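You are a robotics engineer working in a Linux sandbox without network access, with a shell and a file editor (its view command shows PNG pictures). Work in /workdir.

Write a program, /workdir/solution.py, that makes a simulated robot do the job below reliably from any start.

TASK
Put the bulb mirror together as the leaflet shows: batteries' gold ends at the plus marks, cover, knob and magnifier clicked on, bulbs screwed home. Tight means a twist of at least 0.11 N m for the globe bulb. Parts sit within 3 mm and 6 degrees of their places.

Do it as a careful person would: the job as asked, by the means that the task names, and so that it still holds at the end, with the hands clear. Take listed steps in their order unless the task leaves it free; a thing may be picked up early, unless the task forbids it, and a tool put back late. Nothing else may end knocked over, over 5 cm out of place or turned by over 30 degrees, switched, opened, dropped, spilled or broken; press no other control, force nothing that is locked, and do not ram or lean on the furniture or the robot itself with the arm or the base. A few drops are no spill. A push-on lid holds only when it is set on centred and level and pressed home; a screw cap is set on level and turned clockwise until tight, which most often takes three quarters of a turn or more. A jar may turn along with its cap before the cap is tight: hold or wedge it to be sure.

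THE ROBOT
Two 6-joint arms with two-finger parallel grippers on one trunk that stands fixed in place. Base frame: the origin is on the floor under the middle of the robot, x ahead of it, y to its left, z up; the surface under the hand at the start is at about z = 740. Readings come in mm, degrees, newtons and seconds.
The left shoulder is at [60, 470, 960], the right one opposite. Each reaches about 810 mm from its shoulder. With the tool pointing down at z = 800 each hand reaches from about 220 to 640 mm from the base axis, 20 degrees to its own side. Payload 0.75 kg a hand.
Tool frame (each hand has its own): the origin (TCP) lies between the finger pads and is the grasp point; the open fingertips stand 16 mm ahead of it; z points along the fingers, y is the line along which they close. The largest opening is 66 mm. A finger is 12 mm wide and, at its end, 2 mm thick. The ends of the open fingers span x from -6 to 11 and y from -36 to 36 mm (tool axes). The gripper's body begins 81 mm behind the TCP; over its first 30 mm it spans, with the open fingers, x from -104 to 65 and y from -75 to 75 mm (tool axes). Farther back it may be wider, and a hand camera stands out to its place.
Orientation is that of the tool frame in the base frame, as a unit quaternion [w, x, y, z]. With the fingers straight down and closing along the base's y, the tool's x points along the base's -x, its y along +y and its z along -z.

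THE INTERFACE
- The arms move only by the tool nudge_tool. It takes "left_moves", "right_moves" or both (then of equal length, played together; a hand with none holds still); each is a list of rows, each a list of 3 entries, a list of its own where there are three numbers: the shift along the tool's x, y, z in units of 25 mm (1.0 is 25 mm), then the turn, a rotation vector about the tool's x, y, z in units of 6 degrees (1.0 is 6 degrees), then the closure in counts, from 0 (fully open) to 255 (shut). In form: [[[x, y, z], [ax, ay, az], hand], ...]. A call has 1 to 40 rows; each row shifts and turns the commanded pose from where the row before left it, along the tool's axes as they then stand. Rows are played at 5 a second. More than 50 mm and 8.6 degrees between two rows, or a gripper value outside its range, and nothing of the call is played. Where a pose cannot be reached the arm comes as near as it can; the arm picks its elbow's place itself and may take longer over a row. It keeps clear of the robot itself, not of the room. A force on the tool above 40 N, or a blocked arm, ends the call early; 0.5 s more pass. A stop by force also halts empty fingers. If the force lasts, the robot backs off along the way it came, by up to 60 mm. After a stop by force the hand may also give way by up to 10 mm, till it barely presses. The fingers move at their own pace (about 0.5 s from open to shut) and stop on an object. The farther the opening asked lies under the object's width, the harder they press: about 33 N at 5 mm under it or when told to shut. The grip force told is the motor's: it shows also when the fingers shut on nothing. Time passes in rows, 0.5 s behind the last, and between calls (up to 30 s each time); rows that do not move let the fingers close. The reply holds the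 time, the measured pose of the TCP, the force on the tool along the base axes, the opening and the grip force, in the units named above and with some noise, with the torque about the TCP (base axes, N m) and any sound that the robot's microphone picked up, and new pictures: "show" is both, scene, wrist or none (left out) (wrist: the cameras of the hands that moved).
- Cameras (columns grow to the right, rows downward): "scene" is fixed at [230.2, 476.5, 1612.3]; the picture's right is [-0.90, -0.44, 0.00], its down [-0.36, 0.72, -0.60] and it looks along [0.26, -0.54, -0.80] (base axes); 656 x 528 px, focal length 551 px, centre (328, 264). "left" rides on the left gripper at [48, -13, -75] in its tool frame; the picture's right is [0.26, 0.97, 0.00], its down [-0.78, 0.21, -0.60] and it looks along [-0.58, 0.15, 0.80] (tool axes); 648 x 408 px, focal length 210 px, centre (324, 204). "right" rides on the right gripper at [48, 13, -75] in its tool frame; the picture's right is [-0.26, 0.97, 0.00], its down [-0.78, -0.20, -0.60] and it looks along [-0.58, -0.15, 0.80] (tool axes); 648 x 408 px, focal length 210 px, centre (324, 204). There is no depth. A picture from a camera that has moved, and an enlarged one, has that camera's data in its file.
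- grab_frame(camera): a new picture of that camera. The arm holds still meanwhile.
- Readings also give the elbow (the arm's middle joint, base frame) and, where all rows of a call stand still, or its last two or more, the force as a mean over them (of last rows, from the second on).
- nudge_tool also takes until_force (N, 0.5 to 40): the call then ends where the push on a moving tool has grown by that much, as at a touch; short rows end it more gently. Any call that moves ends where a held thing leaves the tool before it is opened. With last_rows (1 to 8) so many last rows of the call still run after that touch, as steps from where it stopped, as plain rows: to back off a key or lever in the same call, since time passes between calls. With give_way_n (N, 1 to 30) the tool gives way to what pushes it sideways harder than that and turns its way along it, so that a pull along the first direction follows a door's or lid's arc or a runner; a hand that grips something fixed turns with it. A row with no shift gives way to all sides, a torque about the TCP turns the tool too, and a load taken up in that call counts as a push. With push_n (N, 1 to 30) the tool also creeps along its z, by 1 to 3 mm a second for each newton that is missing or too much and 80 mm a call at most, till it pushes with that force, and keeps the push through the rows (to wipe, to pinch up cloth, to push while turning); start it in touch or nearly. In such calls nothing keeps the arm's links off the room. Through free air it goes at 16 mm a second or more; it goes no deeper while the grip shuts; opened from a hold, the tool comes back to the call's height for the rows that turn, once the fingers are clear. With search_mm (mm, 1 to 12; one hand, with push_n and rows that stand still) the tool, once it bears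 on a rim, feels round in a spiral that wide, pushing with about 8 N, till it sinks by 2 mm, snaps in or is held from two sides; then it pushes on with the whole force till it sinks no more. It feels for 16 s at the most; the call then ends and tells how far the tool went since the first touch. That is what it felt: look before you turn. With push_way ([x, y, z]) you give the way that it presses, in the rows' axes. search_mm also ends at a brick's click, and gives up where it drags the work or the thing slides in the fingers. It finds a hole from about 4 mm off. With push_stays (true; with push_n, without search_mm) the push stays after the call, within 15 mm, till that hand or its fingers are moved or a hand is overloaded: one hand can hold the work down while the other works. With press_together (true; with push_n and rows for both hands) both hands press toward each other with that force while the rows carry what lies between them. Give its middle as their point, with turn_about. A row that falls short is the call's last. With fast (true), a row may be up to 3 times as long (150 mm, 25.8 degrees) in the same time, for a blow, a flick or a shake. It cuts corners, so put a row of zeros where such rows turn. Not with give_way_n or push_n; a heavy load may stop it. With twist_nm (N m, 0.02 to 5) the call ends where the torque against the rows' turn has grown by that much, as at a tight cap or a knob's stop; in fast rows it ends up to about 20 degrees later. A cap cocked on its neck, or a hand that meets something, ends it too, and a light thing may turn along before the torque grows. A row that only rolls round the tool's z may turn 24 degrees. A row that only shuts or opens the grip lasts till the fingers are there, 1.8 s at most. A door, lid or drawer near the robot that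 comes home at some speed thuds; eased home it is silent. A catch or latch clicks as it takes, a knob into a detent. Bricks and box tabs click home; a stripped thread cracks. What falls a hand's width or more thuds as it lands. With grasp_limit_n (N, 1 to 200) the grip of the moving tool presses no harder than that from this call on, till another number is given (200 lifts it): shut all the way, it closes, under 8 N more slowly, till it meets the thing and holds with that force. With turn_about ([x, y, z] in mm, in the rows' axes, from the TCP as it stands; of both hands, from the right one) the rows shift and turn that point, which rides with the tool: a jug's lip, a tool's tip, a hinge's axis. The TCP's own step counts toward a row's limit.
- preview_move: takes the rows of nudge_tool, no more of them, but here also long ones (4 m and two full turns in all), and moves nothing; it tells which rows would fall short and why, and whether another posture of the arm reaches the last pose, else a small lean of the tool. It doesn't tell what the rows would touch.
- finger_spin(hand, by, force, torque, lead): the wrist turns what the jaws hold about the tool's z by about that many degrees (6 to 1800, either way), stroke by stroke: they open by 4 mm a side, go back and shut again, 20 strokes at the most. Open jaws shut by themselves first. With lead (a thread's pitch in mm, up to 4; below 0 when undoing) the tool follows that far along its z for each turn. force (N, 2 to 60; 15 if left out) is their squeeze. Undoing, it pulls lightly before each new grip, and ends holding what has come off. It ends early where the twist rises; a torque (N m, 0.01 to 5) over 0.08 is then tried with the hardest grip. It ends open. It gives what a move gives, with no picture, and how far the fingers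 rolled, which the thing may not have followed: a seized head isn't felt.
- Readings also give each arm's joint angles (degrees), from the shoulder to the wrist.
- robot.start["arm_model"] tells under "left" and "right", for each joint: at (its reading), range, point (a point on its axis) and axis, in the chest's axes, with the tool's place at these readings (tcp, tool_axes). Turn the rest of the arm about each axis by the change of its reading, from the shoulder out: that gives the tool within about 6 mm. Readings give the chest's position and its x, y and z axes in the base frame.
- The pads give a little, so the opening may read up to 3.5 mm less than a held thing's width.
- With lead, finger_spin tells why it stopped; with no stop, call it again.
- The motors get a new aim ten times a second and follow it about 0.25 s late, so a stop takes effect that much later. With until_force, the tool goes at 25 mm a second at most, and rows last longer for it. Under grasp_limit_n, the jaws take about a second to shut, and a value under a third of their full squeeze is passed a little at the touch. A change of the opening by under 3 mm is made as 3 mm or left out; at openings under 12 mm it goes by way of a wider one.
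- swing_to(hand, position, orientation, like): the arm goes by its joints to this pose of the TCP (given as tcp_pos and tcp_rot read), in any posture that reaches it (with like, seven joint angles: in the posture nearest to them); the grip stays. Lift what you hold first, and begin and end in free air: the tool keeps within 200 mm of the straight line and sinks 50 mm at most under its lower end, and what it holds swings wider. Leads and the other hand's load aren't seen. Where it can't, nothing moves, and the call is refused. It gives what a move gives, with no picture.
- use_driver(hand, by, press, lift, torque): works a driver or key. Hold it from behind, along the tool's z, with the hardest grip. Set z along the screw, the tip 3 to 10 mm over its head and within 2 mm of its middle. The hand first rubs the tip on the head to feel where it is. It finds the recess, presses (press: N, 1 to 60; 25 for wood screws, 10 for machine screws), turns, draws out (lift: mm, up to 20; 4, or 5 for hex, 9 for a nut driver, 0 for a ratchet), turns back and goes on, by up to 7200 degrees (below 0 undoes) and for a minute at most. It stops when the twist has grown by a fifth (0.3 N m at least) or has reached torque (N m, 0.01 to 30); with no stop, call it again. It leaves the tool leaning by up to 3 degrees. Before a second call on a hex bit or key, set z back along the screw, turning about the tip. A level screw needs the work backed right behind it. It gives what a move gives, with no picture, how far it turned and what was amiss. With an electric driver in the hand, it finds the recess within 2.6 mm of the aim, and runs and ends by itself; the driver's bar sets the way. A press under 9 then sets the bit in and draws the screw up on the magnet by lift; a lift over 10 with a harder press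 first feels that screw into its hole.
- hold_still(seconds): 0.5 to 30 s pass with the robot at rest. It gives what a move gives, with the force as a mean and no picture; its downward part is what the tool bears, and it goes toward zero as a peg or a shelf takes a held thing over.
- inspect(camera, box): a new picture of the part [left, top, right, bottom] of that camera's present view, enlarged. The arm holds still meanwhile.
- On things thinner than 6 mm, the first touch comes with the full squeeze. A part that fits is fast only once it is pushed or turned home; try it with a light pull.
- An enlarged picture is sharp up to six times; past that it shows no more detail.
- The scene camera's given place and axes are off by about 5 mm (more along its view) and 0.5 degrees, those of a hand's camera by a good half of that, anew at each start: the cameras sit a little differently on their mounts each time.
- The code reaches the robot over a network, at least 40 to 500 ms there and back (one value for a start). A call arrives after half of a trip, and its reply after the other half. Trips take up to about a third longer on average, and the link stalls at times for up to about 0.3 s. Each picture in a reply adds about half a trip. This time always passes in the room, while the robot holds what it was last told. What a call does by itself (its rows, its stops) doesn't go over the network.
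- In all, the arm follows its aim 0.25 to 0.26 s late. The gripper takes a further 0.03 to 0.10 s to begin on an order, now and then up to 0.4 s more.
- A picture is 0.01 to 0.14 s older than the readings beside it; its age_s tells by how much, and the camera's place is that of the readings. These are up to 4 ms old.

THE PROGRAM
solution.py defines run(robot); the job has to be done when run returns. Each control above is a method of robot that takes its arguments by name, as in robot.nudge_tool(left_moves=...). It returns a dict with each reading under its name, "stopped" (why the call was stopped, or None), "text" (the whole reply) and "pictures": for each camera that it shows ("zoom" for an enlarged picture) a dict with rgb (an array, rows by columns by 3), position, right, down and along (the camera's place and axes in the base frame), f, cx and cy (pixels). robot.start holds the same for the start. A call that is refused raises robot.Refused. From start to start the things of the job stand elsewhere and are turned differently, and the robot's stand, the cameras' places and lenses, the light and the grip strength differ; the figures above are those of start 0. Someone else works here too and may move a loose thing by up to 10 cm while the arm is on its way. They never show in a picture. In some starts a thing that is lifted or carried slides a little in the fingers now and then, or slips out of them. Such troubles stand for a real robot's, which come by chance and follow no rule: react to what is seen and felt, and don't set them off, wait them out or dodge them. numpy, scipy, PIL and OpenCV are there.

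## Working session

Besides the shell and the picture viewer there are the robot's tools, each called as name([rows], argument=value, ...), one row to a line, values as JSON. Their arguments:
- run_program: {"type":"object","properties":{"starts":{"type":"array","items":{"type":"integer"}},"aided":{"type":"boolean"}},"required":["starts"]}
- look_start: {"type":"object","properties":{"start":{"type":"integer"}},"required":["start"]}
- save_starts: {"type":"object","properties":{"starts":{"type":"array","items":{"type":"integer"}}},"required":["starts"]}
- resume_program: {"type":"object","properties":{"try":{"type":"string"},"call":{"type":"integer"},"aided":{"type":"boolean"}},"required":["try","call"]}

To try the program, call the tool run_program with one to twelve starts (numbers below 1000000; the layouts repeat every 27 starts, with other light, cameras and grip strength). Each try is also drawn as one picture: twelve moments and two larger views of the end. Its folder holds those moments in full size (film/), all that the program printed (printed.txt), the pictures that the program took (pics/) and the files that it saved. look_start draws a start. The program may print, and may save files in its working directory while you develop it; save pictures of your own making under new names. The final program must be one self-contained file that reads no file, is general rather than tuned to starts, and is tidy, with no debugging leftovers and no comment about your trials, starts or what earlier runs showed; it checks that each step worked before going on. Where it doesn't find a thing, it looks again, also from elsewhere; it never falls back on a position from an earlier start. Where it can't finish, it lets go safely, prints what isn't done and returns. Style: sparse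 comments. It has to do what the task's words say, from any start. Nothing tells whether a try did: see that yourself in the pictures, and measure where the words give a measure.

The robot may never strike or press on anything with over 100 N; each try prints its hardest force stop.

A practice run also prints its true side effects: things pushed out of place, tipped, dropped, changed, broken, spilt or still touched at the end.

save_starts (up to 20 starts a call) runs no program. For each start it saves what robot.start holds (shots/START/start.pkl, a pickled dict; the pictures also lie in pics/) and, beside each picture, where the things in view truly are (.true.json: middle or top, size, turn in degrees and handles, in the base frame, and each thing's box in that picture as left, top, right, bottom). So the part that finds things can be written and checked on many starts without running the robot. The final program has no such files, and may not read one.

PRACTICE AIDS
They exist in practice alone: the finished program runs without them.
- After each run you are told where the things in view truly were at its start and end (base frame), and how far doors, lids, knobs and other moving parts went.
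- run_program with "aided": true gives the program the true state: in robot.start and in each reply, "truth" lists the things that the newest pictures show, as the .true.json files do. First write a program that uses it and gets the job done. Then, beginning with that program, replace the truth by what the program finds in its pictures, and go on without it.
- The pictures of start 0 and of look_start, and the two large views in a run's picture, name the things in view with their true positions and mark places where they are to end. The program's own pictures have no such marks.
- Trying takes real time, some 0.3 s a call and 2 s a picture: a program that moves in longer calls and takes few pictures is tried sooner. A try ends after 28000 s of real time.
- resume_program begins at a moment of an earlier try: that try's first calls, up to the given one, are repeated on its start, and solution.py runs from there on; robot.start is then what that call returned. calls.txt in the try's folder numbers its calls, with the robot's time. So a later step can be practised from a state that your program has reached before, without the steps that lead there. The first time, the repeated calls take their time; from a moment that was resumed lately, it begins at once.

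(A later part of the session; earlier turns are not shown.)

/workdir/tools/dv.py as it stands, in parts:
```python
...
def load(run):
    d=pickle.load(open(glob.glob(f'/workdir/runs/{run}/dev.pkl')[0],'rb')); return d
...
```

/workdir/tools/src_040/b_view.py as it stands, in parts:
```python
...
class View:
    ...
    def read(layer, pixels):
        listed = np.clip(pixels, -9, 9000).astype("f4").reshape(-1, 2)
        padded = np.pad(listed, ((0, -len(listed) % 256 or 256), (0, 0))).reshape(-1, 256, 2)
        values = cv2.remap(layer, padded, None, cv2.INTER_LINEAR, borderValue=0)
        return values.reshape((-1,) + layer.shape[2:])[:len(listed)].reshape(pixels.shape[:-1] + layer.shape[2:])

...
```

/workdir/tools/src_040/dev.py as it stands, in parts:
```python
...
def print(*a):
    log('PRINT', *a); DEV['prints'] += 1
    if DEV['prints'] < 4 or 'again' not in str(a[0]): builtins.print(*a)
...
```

View /workdir/runs/040_start1005/film.png

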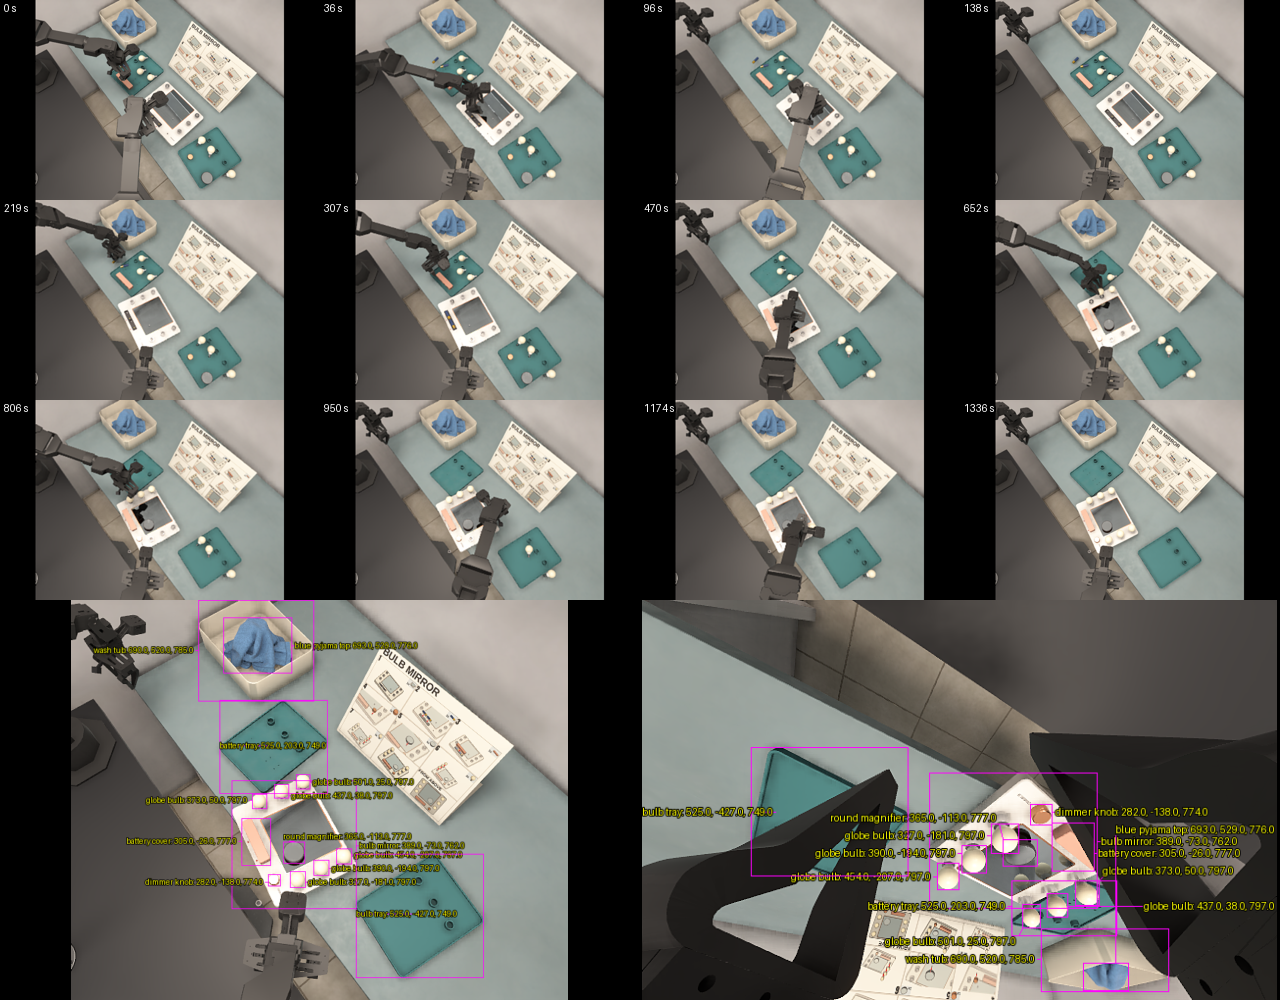

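run_program(starts=[1013,1014,1015,1016,1017,1018,1019,1020,1021,1022,1023,1024])

```text
start 1013: the program ran to its end; ended at 1495 s after 806 calls; force stops 0; side effects: none; picture: runs/041_start1013/film.png
truly, at the start (base frame, mm): bulb mirror middle [510.0, -110.0, 762.0], turned -92.0 degrees; battery middle [512.0, 236.0, 752.0], turned -96.0 degrees; battery middle [449.0, 87.0, 747.0], turned 132.0 degrees; battery cover middle [421.0, 229.0, 756.0], turned -88.0 degrees; round magnifier middle [422.0, -540.0, 750.0], turned -70.0 degrees; globe bulb middle [582.0, 291.0, 760.0], turned -105.0 degrees; globe bulb middle [561.0, 234.0, 775.0], turned -88.0 degrees; globe bulb middle [587.0, 149.0, 764.0], turned 52.0 degrees; globe bulb middle [533.0, -315.0, 763.0], turned 64.0 degrees; globe bulb middle [560.0, -415.0, 775.0], turned -90.0 degrees; globe bulb middle [597.0, -566.0, 755.0], turned -110.0 degrees; battery tray middle [516.0, 232.0, 749.0], turned -88.0 degrees; bulb tray middle [515.0, -415.0, 749.0], turned -90.0 degrees
truly, at the end (base frame, mm): bulb mirror middle [405.0, -63.0, 762.0], turned -97.0 degrees; battery cover middle [318.0, -22.0, 777.0], turned 83.0 degrees; dimmer knob middle [303.0, -136.0, 774.0], turned 140.0 degrees; round magnifier middle [384.0, -105.0, 777.0], turned 64.0 degrees; globe bulb middle [415.0, -183.0, 797.0], turned 110.0 degrees; globe bulb middle [509.0, 43.0, 797.0], turned -101.0 degrees; globe bulb middle [351.0, -175.0, 797.0], turned 156.0 degrees; globe bulb middle [380.0, 59.0, 797.0], turned -158.0 degrees; globe bulb middle [445.0, 51.0, 797.0], turned -16.0 degrees; globe bulb middle [480.0, -191.0, 797.0], turned -162.0 degrees; bulb tray middle [515.0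, -415.0, 749.0], turned -90.0 degrees; battery tray middle [514.0, 234.0, 749.0], turned -88.0 degrees; blue pyjama top middle [693.0, 529.0, 776.0], its own corners (two of the hem, then the upper outer ends) [[614.0, 525.0, 745.0], [686.0, 533.0, 745.0], [742.0, 431.0, 745.0], [638.0, 606.0, 745.0]], the middle of its top edge [777.0, 506.0, 749.0], 20% lying open; wash tub middle [690.0, 520.0, 785.0], turned -90.0 degrees
The bulb mirror is put together.

start 1014: the program ran to its end; ended at 1704 s after 983 calls; force stops 0; side effects: none; picture: runs/041_start1014/film.png
truly, at the start (base frame, mm): bulb mirror middle [525.0, -50.0, 762.0], turned -90.0 degrees; battery middle [508.0, 380.0, 747.0], turned 58.0 degrees; battery middle [529.0, 145.0, 752.0], turned 1.0 degrees; battery cover middle [475.0, 235.0, 756.0], turned -90.0 degrees; dimmer knob middle [432.0, -234.0, 748.0], turned -157.0 degrees; round magnifier middle [408.0, -426.0, 755.0], turned -105.0 degrees; globe bulb middle [659.0, 322.0, 761.0], turned -140.0 degrees; globe bulb middle [587.0, 250.0, 760.0], turned -118.0 degrees; globe bulb middle [568.0, 186.0, 760.0], turned -63.0 degrees; globe bulb middle [525.0, -296.0, 758.0], turned 132.0 degrees; globe bulb middle [560.0, -428.0, 760.0], turned 0.0 degrees; globe bulb middle [503.0, -477.0, 775.0], turned -105.0 degrees; battery tray middle [570.0, 234.0, 749.0], turned -90.0 degrees
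truly, at the end (base frame, mm): bulb mirror middle [418.0, -94.0, 762.0], turned -85.0 degrees; battery cover middle [324.0, -72.0, 777.0], turned -85.0 degrees; dimmer knob middle [334.0, -187.0, 774.0], turned 149.0 degrees; round magnifier middle [406.0, -139.0, 777.0], turned -70.0 degrees; globe bulb middle [368.0, 20.0, 797.0], turned -140.0 degrees; globe bulb middle [433.0, 25.0, 797.0], turned 106.0 degrees; globe bulb middle [498.0, 31.0, 797.0], turned 91.0 degrees; globe bulb middle [388.0, -215.0, 797.0], turned -160.0 degrees; globe bulb middle [453.0, -210.0, 797.0], turned 170.0 degrees; globe bulb middle [518.0, -204.0, 797.0], turned -120.0 degrees; bulb tray middle [476.0, -402.0, 749.0], turned -105.0 degrees; battery tray middle [570.0, 234.0, 749.0], turned -90.0 degrees; wash tub middle [690.0, 570.0, 785.0], turned -90.0 degrees
battery 2 does not sit right; trying again
the battery slipped out of the left hand; trying again
battery 2 did not click; trying again
battery 2 does not sit right; trying again
the battery slipped out of the left hand; trying again
the knob slipped out of the right hand; trying again
the knob is not where it was; trying again
left bulb 3 did not enter; trying again
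right bulb 2 did not enter; trying again
The bulb mirror is put together.

start 1015: the program ran to its end; ended at 1500 s after 826 calls; force stops 0; side effects: none; picture: runs/041_start1015/film.png
truly, at the start (base frame, mm): bulb mirror middle [501.0, -134.0, 762.0], turned 177.0 degrees; battery middle [407.0, 72.0, 747.0], turned 124.0 degrees; battery middle [498.0, 243.0, 752.0], turned 160.0 degrees; battery cover middle [430.0, 230.0, 756.0], turned -90.0 degrees; dimmer knob middle [433.0, -372.0, 753.0], turned 33.0 degrees; round magnifier middle [371.0, -542.0, 750.0], turned -80.0 degrees; globe bulb middle [719.0, 323.0, 755.0], turned -121.0 degrees; globe bulb middle [579.0, 207.0, 760.0], turned -2.0 degrees; globe bulb middle [554.0, 82.0, 755.0], turned 112.0 degrees; globe bulb middle [551.0, -330.0, 761.0], turned -51.0 degrees; globe bulb middle [569.0, -411.0, 775.0], turned -92.0 degrees; globe bulb middle [562.0, -563.0, 755.0], turned -60.0 degrees; battery tray middle [525.0, 230.0, 749.0], turned -90.0 degrees; bulb tray middle [524.0, -409.0, 749.0], turned -92.0 degrees
truly, at the end (base frame, mm): bulb mirror middle [390.0, -174.0, 761.0], turned -178.0 degrees; battery cover middle [417.0, -81.0, 776.0], turned -178.0 degrees; dimmer knob middle [303.0, -84.0, 772.0], turned 58.0 degrees; round magnifier middle [346.0, -159.0, 775.0], turned -38.0 degrees; globe bulb middle [275.0, -267.0, 795.0], turned 139.0 degrees; globe bulb middle [271.0, -137.0, 795.0], turned 64.0 degrees; globe bulb middle [273.0, -202.0, 795.0], turned -73.0 degrees; globe bulb middle [511.0, -260.0, 797.0], turned 167.0 degrees; globe bulb middle [507.0, -130.0, 797.0], turned -116.0 degrees; globe bulb middle [509.0, -195.0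, 797.0], turned -152.0 degrees; bulb tray middle [524.0, -409.0, 749.0], turned -92.0 degrees; battery tray middle [525.0, 230.0, 749.0], turned -90.0 degrees; blue pyjama top middle [693.0, 529.0, 776.0], its own corners (two of the hem, then the upper outer ends) [[614.0, 525.0, 745.0], [686.0, 533.0, 745.0], [742.0, 431.0, 745.0], [638.0, 606.0, 745.0]], the middle of its top edge [777.0, 506.0, 749.0], 20% lying open; wash tub middle [690.0, 520.0, 785.0], turned -90.0 degrees
the battery has been moved; trying again
the bulb lies otherwise than it seemed; trying again
The bulb mirror is put together.

start 1016: the program ran to its end; ended at 1522 s after 887 calls; force stops 0; side effects: none; picture: runs/041_start1016/film.png
truly, at the start (base frame, mm): bulb mirror middle [592.0, -103.0, 762.0], turned -91.0 degrees; battery middle [669.0, 279.0, 752.0], turned 61.0 degrees; battery middle [396.0, 219.0, 747.0], turned -49.0 degrees; battery cover middle [470.0, 215.0, 756.0], turned -90.0 degrees; dimmer knob middle [482.0, -352.0, 753.0], turned 77.0 degrees; round magnifier middle [454.0, -441.0, 755.0], turned 179.0 degrees; globe bulb middle [603.0, 302.0, 760.0], turned -43.0 degrees; globe bulb middle [582.0, 226.0, 760.0], turned -153.0 degrees; globe bulb middle [637.0, 98.0, 758.0], turned -35.0 degrees; globe bulb middle [622.0, -277.0, 755.0], turned 56.0 degrees; globe bulb middle [610.0, -439.0, 775.0], turned -106.0 degrees; globe bulb middle [601.0, -524.0, 760.0], turned 120.0 degrees
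truly, at the end (base frame, mm): bulb mirror middle [451.0, -54.0, 762.0], turned -95.0 degrees; battery cover middle [362.0, -16.0, 777.0], turned -96.0 degrees; dimmer knob middle [352.0, -131.0, 774.0], turned 131.0 degrees; round magnifier middle [431.0, -97.0, 777.0], turned -126.0 degrees; globe bulb middle [552.0, 55.0, 797.0], turned 125.0 degrees; globe bulb middle [465.0, -174.0, 797.0], turned 96.0 degrees; globe bulb middle [401.0, -168.0, 797.0], turned -75.0 degrees; globe bulb middle [422.0, 67.0, 797.0], turned 100.0 degrees; globe bulb middle [487.0, 61.0, 797.0], turned -92.0 degrees; globe bulb middle [530.0, -180.0, 797.0], turned 162.0 degrees; bulb tray middle [567.0, -428.0, 749.0], turned -106.0 degrees
the bulb lies otherwise than it seemed; trying again
the bulb has been moved; trying again
The bulb mirror is put together.

start 1017: the program ran to its end; ended at 1213 s after 777 calls; force stops 0; side effects: none; picture: runs/041_start1017/film.png
truly, at the start (base frame, mm): bulb mirror middle [492.0, -129.0, 762.0], turned -96.0 degrees; battery middle [521.0, 343.0, 747.0], turned 38.0 degrees; battery middle [370.0, 72.0, 747.0], turned -24.0 degrees; battery cover middle [420.0, 215.0, 756.0], turned -90.0 degrees; dimmer knob middle [374.0, -380.0, 753.0], turned 14.0 degrees; round magnifier middle [355.0, -500.0, 755.0], turned 178.0 degrees; globe bulb middle [560.0, 280.0, 775.0], turned -90.0 degrees; globe bulb middle [522.0, 216.0, 760.0], turned 52.0 degrees; globe bulb middle [503.0, 72.0, 755.0], turned -37.0 degrees; globe bulb middle [498.0, -374.0, 775.0], turned -87.0 degrees; globe bulb middle [470.0, -440.0, 760.0], turned -46.0 degrees; globe bulb middle [504.0, -563.0, 755.0], turned -144.0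 degrees; bulb tray middle [457.0, -441.0, 749.0], turned -87.0 degrees; battery tray middle [515.0, 215.0, 749.0], turned -90.0 degrees
truly, at the end (base frame, mm): bulb mirror middle [391.0, -136.0, 762.0], turned -101.0 degrees; battery cover middle [306.0, -89.0, 777.0], turned 79.0 degrees; dimmer knob middle [284.0, -202.0, 774.0], turned 14.0 degrees; round magnifier middle [366.0, -176.0, 777.0], turned -133.0 degrees; globe bulb middle [438.0, -25.0, 797.0], turned -158.0 degrees; globe bulb middle [502.0, -38.0, 797.0], turned 76.0 degrees; globe bulb middle [374.0, -13.0, 797.0], turned 123.0 degrees; globe bulb middle [456.0, -269.0, 797.0], turned -77.0 degrees; globe bulb middle [392.0, -257.0, 797.0], turned -143.0 degrees; globe bulb middle [328.0, -244.0, 797.0], turned 134.0 degrees; bulb tray middle [456.0, -442.0, 749.0], turned -86.0 degrees; battery tray middle [514.0, 215.0, 749.0], turned -90.0 degrees
The bulb mirror is put together.

start 1018: the program ran to its end; ended at 1359 s after 771 calls; force stops 0; side effects: none; picture: runs/041_start1018/film.png
truly, at the start (base frame, mm): bulb mirror middle [523.0, -97.0, 762.0], turned -95.0 degrees; battery middle [512.0, 210.0, 752.0], turned -167.0 degrees; battery middle [342.0, 163.0, 747.0], turned -11.0 degrees; battery cover middle [448.0, 226.0, 756.0], turned -97.0 degrees; dimmer knob middle [445.0, -381.0, 753.0], turned -92.0 degrees; round magnifier middle [426.0, -488.0, 755.0], turned -6.0 degrees; globe bulb middle [562.0, 294.0, 764.0], turned 144.0 degrees; globe bulb middle [587.0, 209.0, 775.0], turned -97.0 degrees; globe bulb middle [561.0, 124.0, 760.0], turned -62.0 degrees; globe bulb middle [546.0, -370.0, 760.0], turned -2.0 degrees; globe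 bulb middle [533.0, -483.0, 760.0], turned -108.0 degrees; globe bulb middle [633.0, -559.0, 762.0], turned -47.0 degrees; battery tray middle [542.0, 214.0, 749.0], turned -97.0 degrees; bulb tray middle [528.0, -452.0, 749.0], turned -100.0 degrees
truly, at the end (base frame, mm): bulb mirror middle [401.0, -55.0, 762.0], turned -96.0 degrees; battery cover middle [313.0, -15.0, 777.0], turned -96.0 degrees; dimmer knob middle [301.0, -129.0, 774.0], turned -39.0 degrees; round magnifier middle [381.0, -97.0, 777.0], turned 34.0 degrees; globe bulb middle [349.0, -168.0, 797.0], turned 80.0 degrees; globe bulb middle [504.0, 53.0, 797.0], turned -129.0 degrees; globe bulb middle [439.0, 60.0, 797.0], turned 149.0 degrees; globe bulb middle [375.0, 67.0, 797.0], turned -110.0 degrees; globe bulb middle [478.0, -182.0, 797.0], turned -70.0 degrees; globe bulb middle [413.0, -175.0, 797.0], turned 169.0 degrees; bulb tray middle [528.0, -452.0, 749.0], turned -100.0 degrees
the magnifier has been moved; trying again
The bulb mirror is put together.

start 1019: the program ran to its end; ended at 1573 s after 864 calls; force stops 0; side effects: none; picture: runs/041_start1019/film.png
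truly, at the start (base frame, mm): bulb mirror middle [597.0, -102.0, 762.0], turned -90.0 degrees; battery middle [409.0, 190.0, 747.0], turned -162.0 degrees; battery middle [415.0, 82.0, 747.0], turned 13.0 degrees; battery cover middle [518.0, 233.0, 756.0], turned -91.0 degrees; dimmer knob middle [464.0, -349.0, 753.0], turned -123.0 degrees; round magnifier middle [523.0, -483.0, 755.0], turned 17.0 degrees; globe bulb middle [599.0, 372.0, 755.0], turned 128.0 degrees; globe bulb middle [583.0, 264.0, 760.0], turned -100.0 degrees; globe bulb middle [607.0, 173.0, 760.0], turned 154.0 degrees; globe bulb middle [583.0, -322.0, 761.0], turned -23.0 degrees; globe bulb middle [611.0, -404.0, 775.0], turned -90.0 degrees; globe bulb middle [670.0, -556.0, 755.0], turned -44.0 degrees; battery tray middle [613.0, 230.0, 749.0], turned -91.0 degrees
truly, at the end (base frame, mm): bulb mirror middle [462.0, -116.0, 762.0], turned -80.0 degrees; battery cover middle [367.0, -102.0, 777.0], turned -81.0 degrees; dimmer knob middle [386.0, -216.0, 774.0], turned -81.0 degrees; round magnifier middle [454.0, -162.0, 777.0], turned 56.0 degrees; globe bulb middle [442.0, -239.0, 797.0], turned -91.0 degrees; globe bulb middle [531.0, 15.0, 797.0], turned 165.0 degrees; globe bulb middle [507.0, -229.0, 797.0], turned -164.0 degrees; globe bulb middle [571.0, -218.0, 797.0], turned -136.0 degrees; globe bulb middle [467.0, 4.0, 797.0], turned -70.0 degrees; globe bulb middle [403.0, -7.0, 797.0], turned -95.0 degrees; bulb tray middle [566.0, -405.0, 749.0], turned -90.0 degrees
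the bulb lies otherwise than it seemed; trying again
the bulb cannot be gripped as it seemed to lie; trying again
The bulb mirror is put together.

start 1020: the program ran to its end; ended at 1203 s after 767 calls; force stops 0; side effects: none; picture: runs/041_start1020/film.png
truly, at the start (base frame, mm): bulb mirror middle [504.0, -144.0, 762.0], turned 13.0 degrees; battery middle [441.0, 351.0, 747.0], turned -159.0 degrees; battery middle [340.0, 86.0, 747.0], turned -76.0 degrees; battery cover middle [445.0, 257.0, 756.0], turned 172.0 degrees; dimmer knob middle [395.0, -364.0, 753.0], turned 173.0 degrees; round magnifier middle [413.0, -459.0, 755.0], turned 157.0 degrees; globe bulb middle [594.0, 276.0, 760.0], turned 90.0 degrees; globe bulb middle [477.0, 121.0, 760.0], turned 149.0 degrees; globe bulb middle [561.0, 55.0, 755.0], turned -68.0 degrees; globe bulb middle [501.0, -336.0, 760.0], turned 150.0 degrees; globe bulb middle [497.0, -383.0, 760.0], turned 111.0 degrees; globe bulb middle [544.0, -481.0, 760.0], turned -102.0 degrees; bulb tray middle [452.0, -426.0, 749.0], turned -84.0 degrees; battery tray middle [505.0, 208.0, 749.0], turned -92.0 degrees
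truly, at the end (base frame, mm): bulb mirror middle [393.0, -173.0, 761.0], turned -6.0 degrees; battery cover middle [354.0, -262.0, 775.0], turned -6.0 degrees; dimmer knob middle [468.0, -273.0, 774.0], turned 138.0 degrees; round magnifier middle [435.0, -193.0, 776.0], turned -168.0 degrees; globe bulb middle [284.0, -72.0, 795.0], turned 94.0 degrees; globe bulb middle [512.0, -160.0, 797.0], turned -131.0 degrees; globe bulb middle [506.0, -225.0, 797.0], turned -30.0 degrees; globe bulb middle [519.0, -95.0, 797.0], turned -122.0 degrees; globe bulb middle [271.0, -201.0, 795.0], turned -91.0 degrees; globe bulb middle [277.0, -137.0, 795.0], turned -120.0 degrees; bulb tray middle [452.0, -426.0, 749.0], turned -84.0 degrees; battery tray middle [504.0, 208.0, 749.0], turned -92.0 degrees; blue pyjama top middle [693.0, 529.0, 776.0], its own corners (two of the hem, then the upper outer ends) [[614.0, 525.0, 745.0], [686.0, 533.0, 745.0], [742.0, 431.0, 745.0], [638.0, 606.0, 745.0]], the middle of its top edge [777.0, 506.0, 749.0], 20% lying open; wash tub middle [690.0, 520.0, 785.0], turned -90.0 degrees
The bulb mirror is put together.

start 1021: the program ran to its end; ended at 1262 s after 789 calls; force stops 0; side effects: none; picture: runs/041_start1021/film.png
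truly, at the start (base frame, mm): bulb mirror middle [477.0, -133.0, 762.0], turned -88.0 degrees; battery middle [413.0, 85.0, 747.0], turned -43.0 degrees; battery middle [343.0, 165.0, 747.0], turned 146.0 degrees; battery cover middle [443.0, 239.0, 756.0], turned 89.0 degrees; dimmer knob middle [371.0, -330.0, 748.0], turned 170.0 degrees; round magnifier middle [485.0, -483.0, 755.0], turned 8.0 degrees; globe bulb middle [639.0, 282.0, 760.0], turned -51.0 degrees; globe bulb middle [530.0, 231.0, 760.0], turned -17.0 degrees; globe bulb middle [574.0, 148.0, 762.0], turned 117.0 degrees; globe bulb middle [553.0, -386.0, 760.0], turned -65.0 degrees; globe bulb middle [560.0, -415.0, 775.0], turned -90.0 degrees; globe bulb middle [572.0, -499.0, 764.0], turned 65.0 degrees; bulb tray middle [515.0, -415.0, 749.0], turned -90.0 degrees; battery tray middle [524.0, 236.0, 749.0], turned -91.0 degrees; mirror leaflet middle [831.0, -128.0, 873.0], turned -79.0 degrees
truly, at the end (base frame, mm): bulb mirror middle [411.0, -45.0, 762.0], turned -92.0 degrees; battery cover middle [320.0, -11.0, 777.0], turned 88.0 degrees; dimmer knob middle [315.0, -126.0, 774.0], turned -132.0 degrees; round magnifier middle [393.0, -88.0, 777.0], turned 125.0 degrees; globe bulb middle [375.0, 75.0, 797.0], turned -153.0 degrees; globe bulb middle [505.0, 70.0, 797.0], turned 112.0 degrees; globe bulb middle [366.0, -161.0, 797.0], turned 32.0 degrees; globe bulb middle [496.0, -166.0, 797.0], turned 67.0 degrees; globe bulb middle [440.0, 72.0, 797.0], turned 18.0 degrees; globe bulb middle [431.0, -163.0, 797.0], turned 174.0 degrees; bulb tray middle [514.0, -415.0, 749.0], turned -90.0 degrees; battery tray middle [524.0, 237.0, 749.0], turned -91.0 degrees; blue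 pyjama top middle [693.0, 529.0, 776.0], its own corners (two of the hem, then the upper outer ends) [[614.0, 525.0, 745.0], [686.0, 533.0, 745.0], [742.0, 431.0, 745.0], [638.0, 606.0, 745.0]], the middle of its top edge [777.0, 506.0, 749.0], 20% lying open; wash tub middle [690.0, 520.0, 785.0], turned -90.0 degrees
the bulb is not where it was; trying again
The bulb mirror is put together.

start 1022: the program ran to its end; ended at 1480 s after 761 calls; force stops 0; side effects: none; picture: runs/041_start1022/film.png
truly, at the start (base frame, mm): bulb mirror middle [562.0, -91.0, 762.0], turned -93.0 degrees; battery middle [469.0, 260.0, 752.0], turned -90.0 degrees; battery middle [475.0, 207.0, 752.0], turned -177.0 degrees; battery cover middle [420.0, 215.0, 756.0], turned -90.0 degrees; dimmer knob middle [448.0, -296.0, 748.0], turned 138.0 degrees; round magnifier middle [461.0, -519.0, 755.0], turned 118.0 degrees; globe bulb middle [512.0, 372.0, 755.0], turned 111.0 degrees; globe bulb middle [610.0, 308.0, 761.0], turned -158.0 degrees; globe bulb middle [542.0, 185.0, 760.0], turned 92.0 degrees; globe bulb middle [565.0, -381.0, 760.0], turned -10.0 degrees; globe bulb middle [549.0, -466.0, 760.0], turned -83.0 degrees; globe bulb middle [538.0, -541.0, 760.0], turned 179.0 degrees; battery tray middle [515.0, 215.0, 749.0], turned -90.0 degrees
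truly, at the end (base frame, mm): bulb mirror middle [393.0, -62.0, 762.0], turned -92.0 degrees; battery cover middle [302.0, -29.0, 777.0], turned 88.0 degrees; dimmer knob middle [299.0, -144.0, 774.0], turned 130.0 degrees; round magnifier middle [376.0, -106.0, 777.0], turned 177.0 degrees; globe bulb middle [422.0, 55.0, 797.0], turned -167.0 degrees; globe bulb middle [357.0, 57.0, 797.0], turned 66.0 degrees; globe bulb middle [487.0, 53.0, 797.0], turned -116.0 degrees; globe bulb middle [479.0, -183.0, 797.0], turned -117.0 degrees; globe bulb middle [414.0, -181.0, 797.0], turned -174.0 degrees; globe bulb middle [349.0, -179.0, 797.0], turned 134.0 degrees; bulb tray middle [541.0, -452.0, 749.0], turned -99.0 degrees; battery tray middle [515.0, 215.0, 749.0], turned -90.0 degrees; blue pyjama top middle [693.0, 529.0, 776.0], its own corners (two of the hem, then the upper outer ends) [[614.0, 525.0, 745.0], [686.0, 533.0, 745.0], [742.0, 431.0, 745.0], [638.0, 606.0, 745.0]], the middle of its top edge [777.0, 506.0, 749.0], 20% lying open; wash tub middle [690.0, 520.0, 785.0], turned -90.0 degrees
the bulb is not where it was; trying again
The bulb mirror is put together.

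start 1023: the program ran to its end; ended at 1424 s after 771 calls; force stops 0; side effects: none; picture: runs/041_start1023/film.png
truly, at the start (base frame, mm): bulb mirror middle [485.0, -101.0, 762.0], turned -92.0 degrees; battery middle [467.0, 353.0, 747.0], turned 146.0 degrees; battery middle [486.0, 154.0, 752.0], turned -87.0 degrees; battery cover middle [434.0, 196.0, 756.0], turned -87.0 degrees; dimmer knob middle [463.0, -381.0, 753.0], turned 81.0 degrees; round magnifier middle [461.0, -503.0, 755.0], turned 148.0 degrees; globe bulb middle [560.0, 288.0, 762.0], turned 64.0 degrees; globe bulb middle [574.0, 203.0, 775.0], turned -87.0 degrees; globe bulb middle [602.0, 118.0, 764.0], turned -86.0 degrees; globe bulb middle [571.0, -366.0, 765.0], turned -139.0 degrees; globe bulb middle [622.0, -453.0, 760.0], turned 36.0 degrees; globe bulb middle [568.0, -547.0, 761.0], turned -95.0 degrees; battery tray middle [529.0, 201.0, 749.0], turned -87.0 degrees
truly, at the end (base frame, mm): bulb mirror middle [399.0, -76.0, 762.0], turned -101.0 degrees; battery cover middle [315.0, -28.0, 777.0], turned 79.0 degrees; dimmer knob middle [292.0, -141.0, 774.0], turned 47.0 degrees; round magnifier middle [375.0, -116.0, 777.0], turned -154.0 degrees; globe bulb middle [446.0, 35.0, 797.0], turned -167.0 degrees; globe bulb middle [510.0, 22.0, 797.0], turned -109.0 degrees; globe bulb middle [337.0, -184.0, 797.0], turned 84.0 degrees; globe bulb middle [400.0, -196.0, 797.0], turned 113.0 degrees; globe bulb middle [464.0, -209.0, 797.0], turned -152.0 degrees; globe bulb middle [383.0, 48.0, 797.0], turned -156.0 degrees; bulb tray middle [548.0, -454.0, 749.0], turned -82.0 degrees; blue pyjama top middle [693.0, 529.0, 776.0],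 its own corners (two of the hem, then the upper outer ends) [[614.0, 525.0, 745.0], [686.0, 533.0, 745.0], [742.0, 431.0, 745.0], [638.0, 606.0, 745.0]], the middle of its top edge [777.0, 506.0, 749.0], 20% lying open; wash tub middle [690.0, 520.0, 785.0], turned -90.0 degrees; battery tray middle [529.0, 201.0, 749.0], turned -87.0 degrees
right bulb 3 did not enter; trying again
The bulb mirror is put together.

start 1024: the program ran to its end; ended at 1172 s after 742 calls; force stops 0; side effects: none; picture: runs/041_start1024/film.png
truly, at the start (base frame, mm): bulb mirror middle [525.0, -50.0, 762.0], turned -90.0 degrees; battery middle [496.0, 406.0, 747.0], turned -51.0 degrees; battery middle [360.0, 122.0, 747.0], turned 159.0 degrees; battery cover middle [432.0, 281.0, 756.0], turned -94.0 degrees; dimmer knob middle [481.0, -325.0, 753.0], turned 110.0 degrees; round magnifier middle [414.0, -402.0, 755.0], turned -155.0 degrees; globe bulb middle [654.0, 348.0, 762.0], turned -47.0 degrees; globe bulb middle [571.0, 270.0, 775.0], turned -94.0 degrees; globe bulb middle [566.0, 205.0, 775.0], turned -94.0 degrees; globe bulb middle [513.0, -222.0, 755.0], turned 95.0 degrees; globe bulb middle [560.0, -365.0, 775.0], turned -90.0 degrees; globe bulb middle [637.0, -447.0, 762.0], turned -37.0 degrees; battery tray middle [526.0, 274.0, 749.0], turned -94.0 degrees
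truly, at the end (base frame, mm): bulb mirror middle [412.0, -33.0, 762.0], turned -70.0 degrees; battery cover middle [315.0, -37.0, 777.0], turned -70.0 degrees; dimmer knob middle [355.0, -145.0, 774.0], turned 160.0 degrees; round magnifier middle [412.0, -80.0, 777.0], turned -104.0 degrees; globe bulb middle [415.0, -158.0, 797.0], turned 64.0 degrees; globe bulb middle [395.0, 86.0, 797.0], turned -123.0 degrees; globe bulb middle [456.0, 108.0, 797.0], turned -164.0 degrees; globe bulb middle [476.0, -136.0, 797.0], turned -65.0 degrees; globe bulb middle [334.0, 64.0, 797.0], turned -69.0 degrees; globe bulb middle [537.0, -113.0, 797.0], turned -163.0 degrees; bulb tray middle [514.0, -365.0, 749.0], turned -90.0 degrees; battery tray middle [525.0, 274.0, 749.0], turned -95.0 degrees
the left hand missed its grip; trying again
the cover is not where it was; trying again
The bulb mirror is put together.
```

View /workdir/runs/041_start1014/film.png

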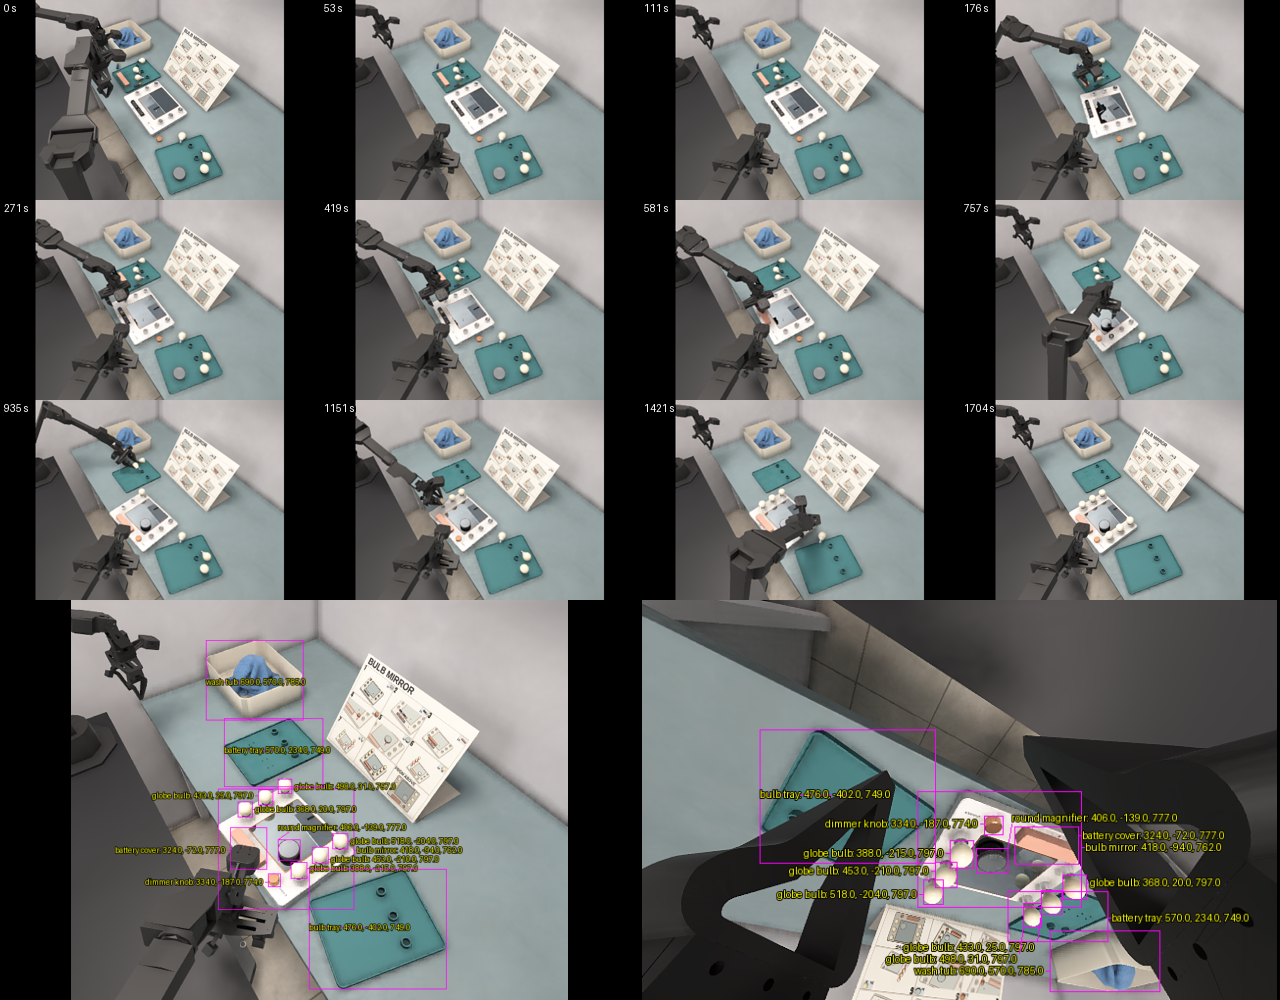

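View /workdir/runs/041_start1015/film.png

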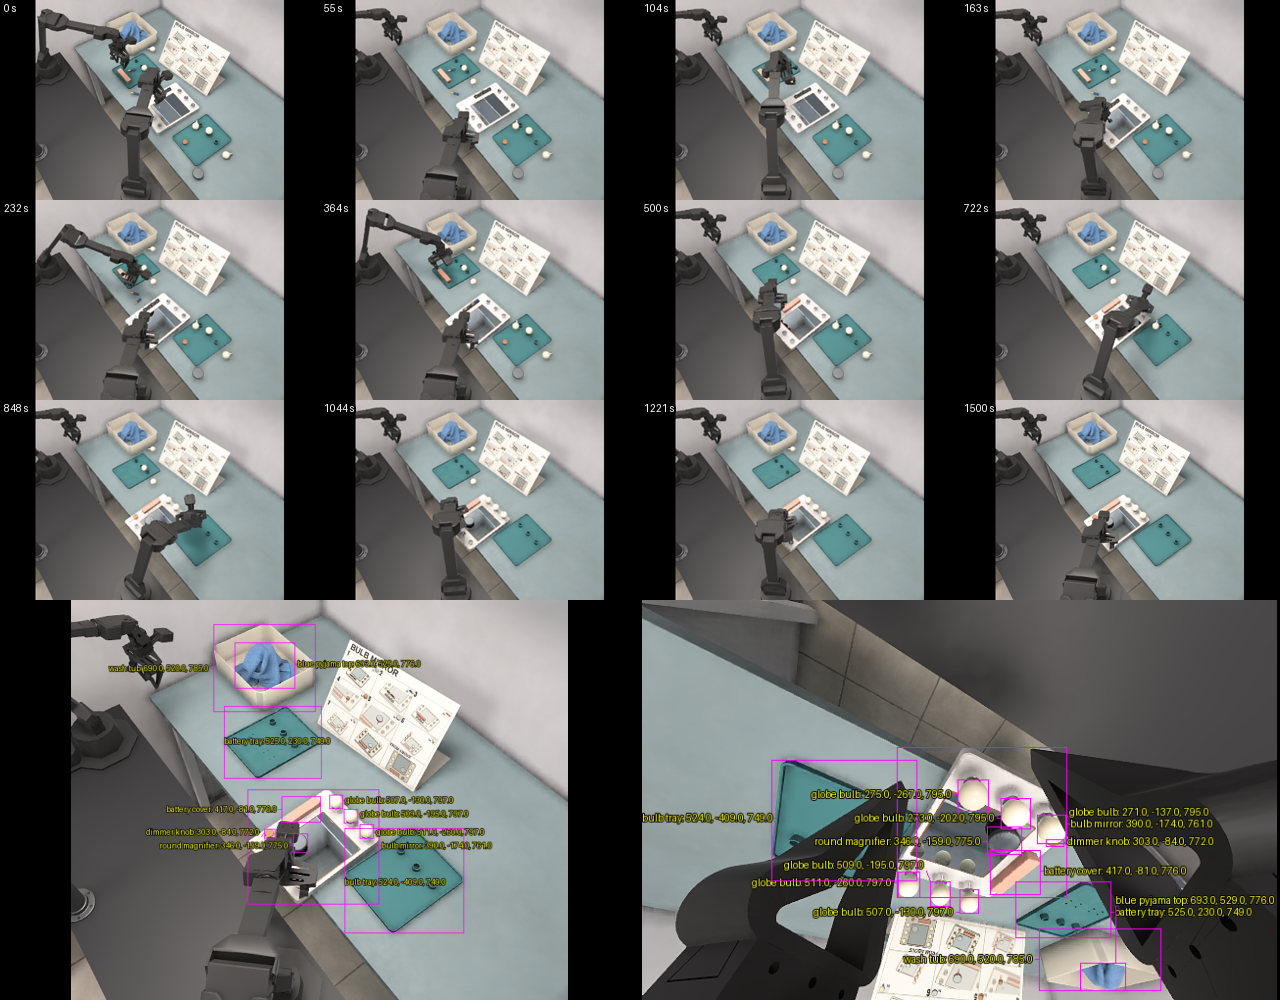

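```bash
cd /workdir; ls runs/041_start1014/pics | wc -l; ls runs/041_start1014/film; head -5 runs/041_start1014/calls.txt
```

```text
420
00_0s.png
01_53s.png
02_111s.png
03_176s.png
04_271s.png
05_419s.png
06_581s.png
07_757s.png
08_935s.png
09_1151s.png
10_1421s.png
11_1704s.png
1 1.6 s nudge_tool
2 2.6 s swing_to
3 6.5 s nudge_tool
4 8.1 s nudge_tool
5 9.2 s swing_to
```

```bash
cd /workdir && ls runs/041_start1014/pics | head -20; cat runs/041_start1014/pics/$(ls runs/041_start1014/pics | grep json | sed -n 30p); echo; cat tools/batt.py | head -40; grep -n "sit right" -B25 -A12 src/h_job.py | head -120
```

```text
000_left.json
000_left.png
000_right.json
000_right.png
000_scene.json
000_scene.png
009_scene.json
009_scene.png
010_zoom.json
010_zoom.png
011_left.json
011_left.png
013_left.json
013_left.png
014_left.json
014_left.png
016_left.json
016_left.png
018_left.json
018_left.png
{"position": [373.5, 118.5, 934.1], "right": [0.8278, 0.5595, -0.0407], "down": [0.4363, -0.5966, 0.6735], "along": [0.3525, -0.5753, -0.738], "f": 210.2, "cx": 324.0, "cy": 204.0, "age_s": 0.02}
import pickle,glob,sys,numpy as np
for d in sorted(glob.glob(f'/workdir/runs/{sys.argv[1]}_start*'),key=lambda d:int(d.split('start')[-1])):
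    D=pickle.load(open(d+'/dev.pkl','rb')); last=None
    for v in D['views']:
        b=[t for t in v['truth'] if t['name']=='battery']; m=[t for t in v['truth'] if t['name']=='bulb mirror']
        if len(b)==2 and m: last=(v['n'],b,m[0])
    n,b,m=last; a=np.radians(m['yaw']); R=np.array([[np.cos(a),np.sin(a)],[-np.sin(a),np.cos(a)]])
    L=open(d+'/log.txt').read()
    print(d.split('/')[-1],n,[(list((R@(np.array(t['centre'][:2])-m['centre'][:2])).round().astype(int).tolist()),t['centre'][2],round((t['yaw']-m['yaw']+180)%360-180),t['tilt']) for t in b],'snaps',L.count('snap'),'torque stops',L.count('torque'))
333-        arm.relax()
334-        arm.let_go(kind.width + 10)
335-        seat.filled, seat.arm, seat.tool, seat.presses = True, arm, inv(self.rig.mirror) @ goal, 0
336-        arm.rise(25)
337-        seat.clicked = arm.clicked and kind is not BULB
338-
339-    def inspect_seat(self, arm, seat, tool):
340-        """The pose of the part in this seat, against its right one. One that is askew or gone is loose again."""
341-        arm.grip(OPENING)
342-        self.sight_mirror(arm, tool)
343-        kind, place = seat.kind, self.rig.mirror @ seat.pose
344-        if kind is BULB:
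345-            others = self.bench.fitted_pieces(but=[seat])
346-            fit, _ = self.close_fit(arm, kind, shift(0, 0, LOOSE_FIT / 2) @ place, (3, 3, 2, 1.5, 1.5, 4), others)
347-        else:
348-            fit, _ = self.close_fit(arm, kind, shift(0, 0, 0 if seat.clicked else 2) @ place, perch_slack(kind))
349-        miss = inv(place) @ fit.pose
350-        aside = norm(miss[:2, 3])
351-        askew = aside > 5 if kind is BULB else aside > 3 or angle(miss[:3, 2], EZ) > 7 or seat.presses > 1
352-        if not seat.clicked and (fit.share < 0.4 or askew):
353-            seat.filled, seat.misses = False, seat.misses + 1
354-            if fit.share < 0.4:
355-                arm.lost_at = place[:3, 3]
356-            else:
357-                self.bench.loose.append(Part(kind, fit.pose, blur=0.1))
358:            raise Trouble(f"{seat.name} does not sit right")
359-        return miss
360-
361-    def press_home(self, seat):
362-        """Presses on the part with the shut fingers, harder and harder, till it clicks."""
363-        arm, kind = seat.arm, seat.kind
364-        if not seat.clicked:
365-            top = self.rig.mirror @ seat.pose @ shift(0, 0, kind.hull[:, 2].max())
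366-            tool = pose((self.rig.mirror @ seat.tool)[:3, :3], top[:3, 3]) @ shift(-FINGERTIP)
367-            arm.grip(0)
368-            self.come_down(arm, tool, FINGERTIP, 8)
369-            for force in (10, 16, 21, 25, 29, 33):
370-                done = arm.clicked or arm.bear(tool, FINGERTIP, force, rest=1)["stopped"]
```

```bash
cd /workdir && cat > tools/bays.py <<'EOF'
"""Rectified views of the battery bays just before the cover goes on (mirror pose = true end pose)."""
import sys, glob, json, numpy as np, cv2
ends = {1013:(405,-63,-97),1014:(418,-94,-85),1015:(390,-174,-178),1016:(451,-54,-95),1017:(391,-136,-101),1018:(401,-55,-96),
        1019:(462,-116,-80),1020:(393,-173,-6),1021:(411,-45,-92),1022:(393,-62,-92),1023:(399,-76,-101),1024:(412,-33,-70)}
tiles=[]
for s,(x,y,yaw) in ends.items():
    a=np.radians(yaw); R=np.array([[np.cos(a),-np.sin(a)],[np.sin(a),np.cos(a)]])
    u,v=np.meshgrid(np.arange(-125,75,0.5),np.arange(-55,-140,-0.5))
    P=np.dstack([(np.dstack([u,v])@R.T)+[x,y],np.full(u.shape,774.)])
    best=None
    for f in sorted(glob.glob(f'runs/041_start{s}/pics/*_zoom.json')):
        c=json.load(open(f))
        if c['position'][2]<1400: continue
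        d=P-c['position']; z=d@c['along']
        mx=(c['f']*(d@c['right'])/z+c['cx']).astype('f4'); my=(c['f']*(d@c['down'])/z+c['cy']).astype('f4')
        im=cv2.remap(cv2.imread(f[:-4]+'png'),mx,my,cv2.INTER_CUBIC)
        b,g,r=[im[...,k].astype(float) for k in range(3)]
        salmon=((r>150)&(r-b>40)&(r-g>25)&(g-b<40)).mean()
        white=(np.minimum(np.minimum(r,g),b)>150).mean()
        if salmon>0.08 and white>0.2: break
        if white>0.2: best=(f,im)
    f,im=best; im=im.copy()
    cv2.putText(im,f"{s} {f.split('/')[-1][:3]}",(4,14),0,0.5,(0,255,255),1); tiles.append(im)
cv2.imwrite('bays.png',np.vstack([np.hstack(tiles[i:i+3]) for i in range(0,12,3)]))
EOF
python3 tools/bays.py
```

```text
Traceback (most recent call last):
  File "/workdir/tools/bays.py", line 22, in <module>
    f,im=best; im=im.copy()
    ^^^^
TypeError: cannot unpack non-iterable NoneType object
```

View /workdir/bays.png

```text
The path /workdir/bays.png does not exist. Please provide a valid path.
```

```bash
cd /workdir && python3 - <<'EOF'
import re
s=open('tools/bays.py').read()
s=s.replace("    f,im=best; im=im.copy()","    if best is None: print('none',s); best=(f,im)\n    f,im=best; im=im.copy()")
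s=s.replace("        if salmon>0.08","        if len(sys.argv)>1 and str(s)==sys.argv[1]: print(f,round(salmon,3),round(white,3))\n        if salmon>0.08")
open('tools/bays.py','w').write(s)
EOF
python3 tools/bays.py 1013
```

```text
runs/041_start1013/pics/010_zoom.json 0.0 0.0
none 1013
none 1014
none 1016
none 1017
none 1018
none 1019
none 1021
none 1022
none 1023
none 1024
```

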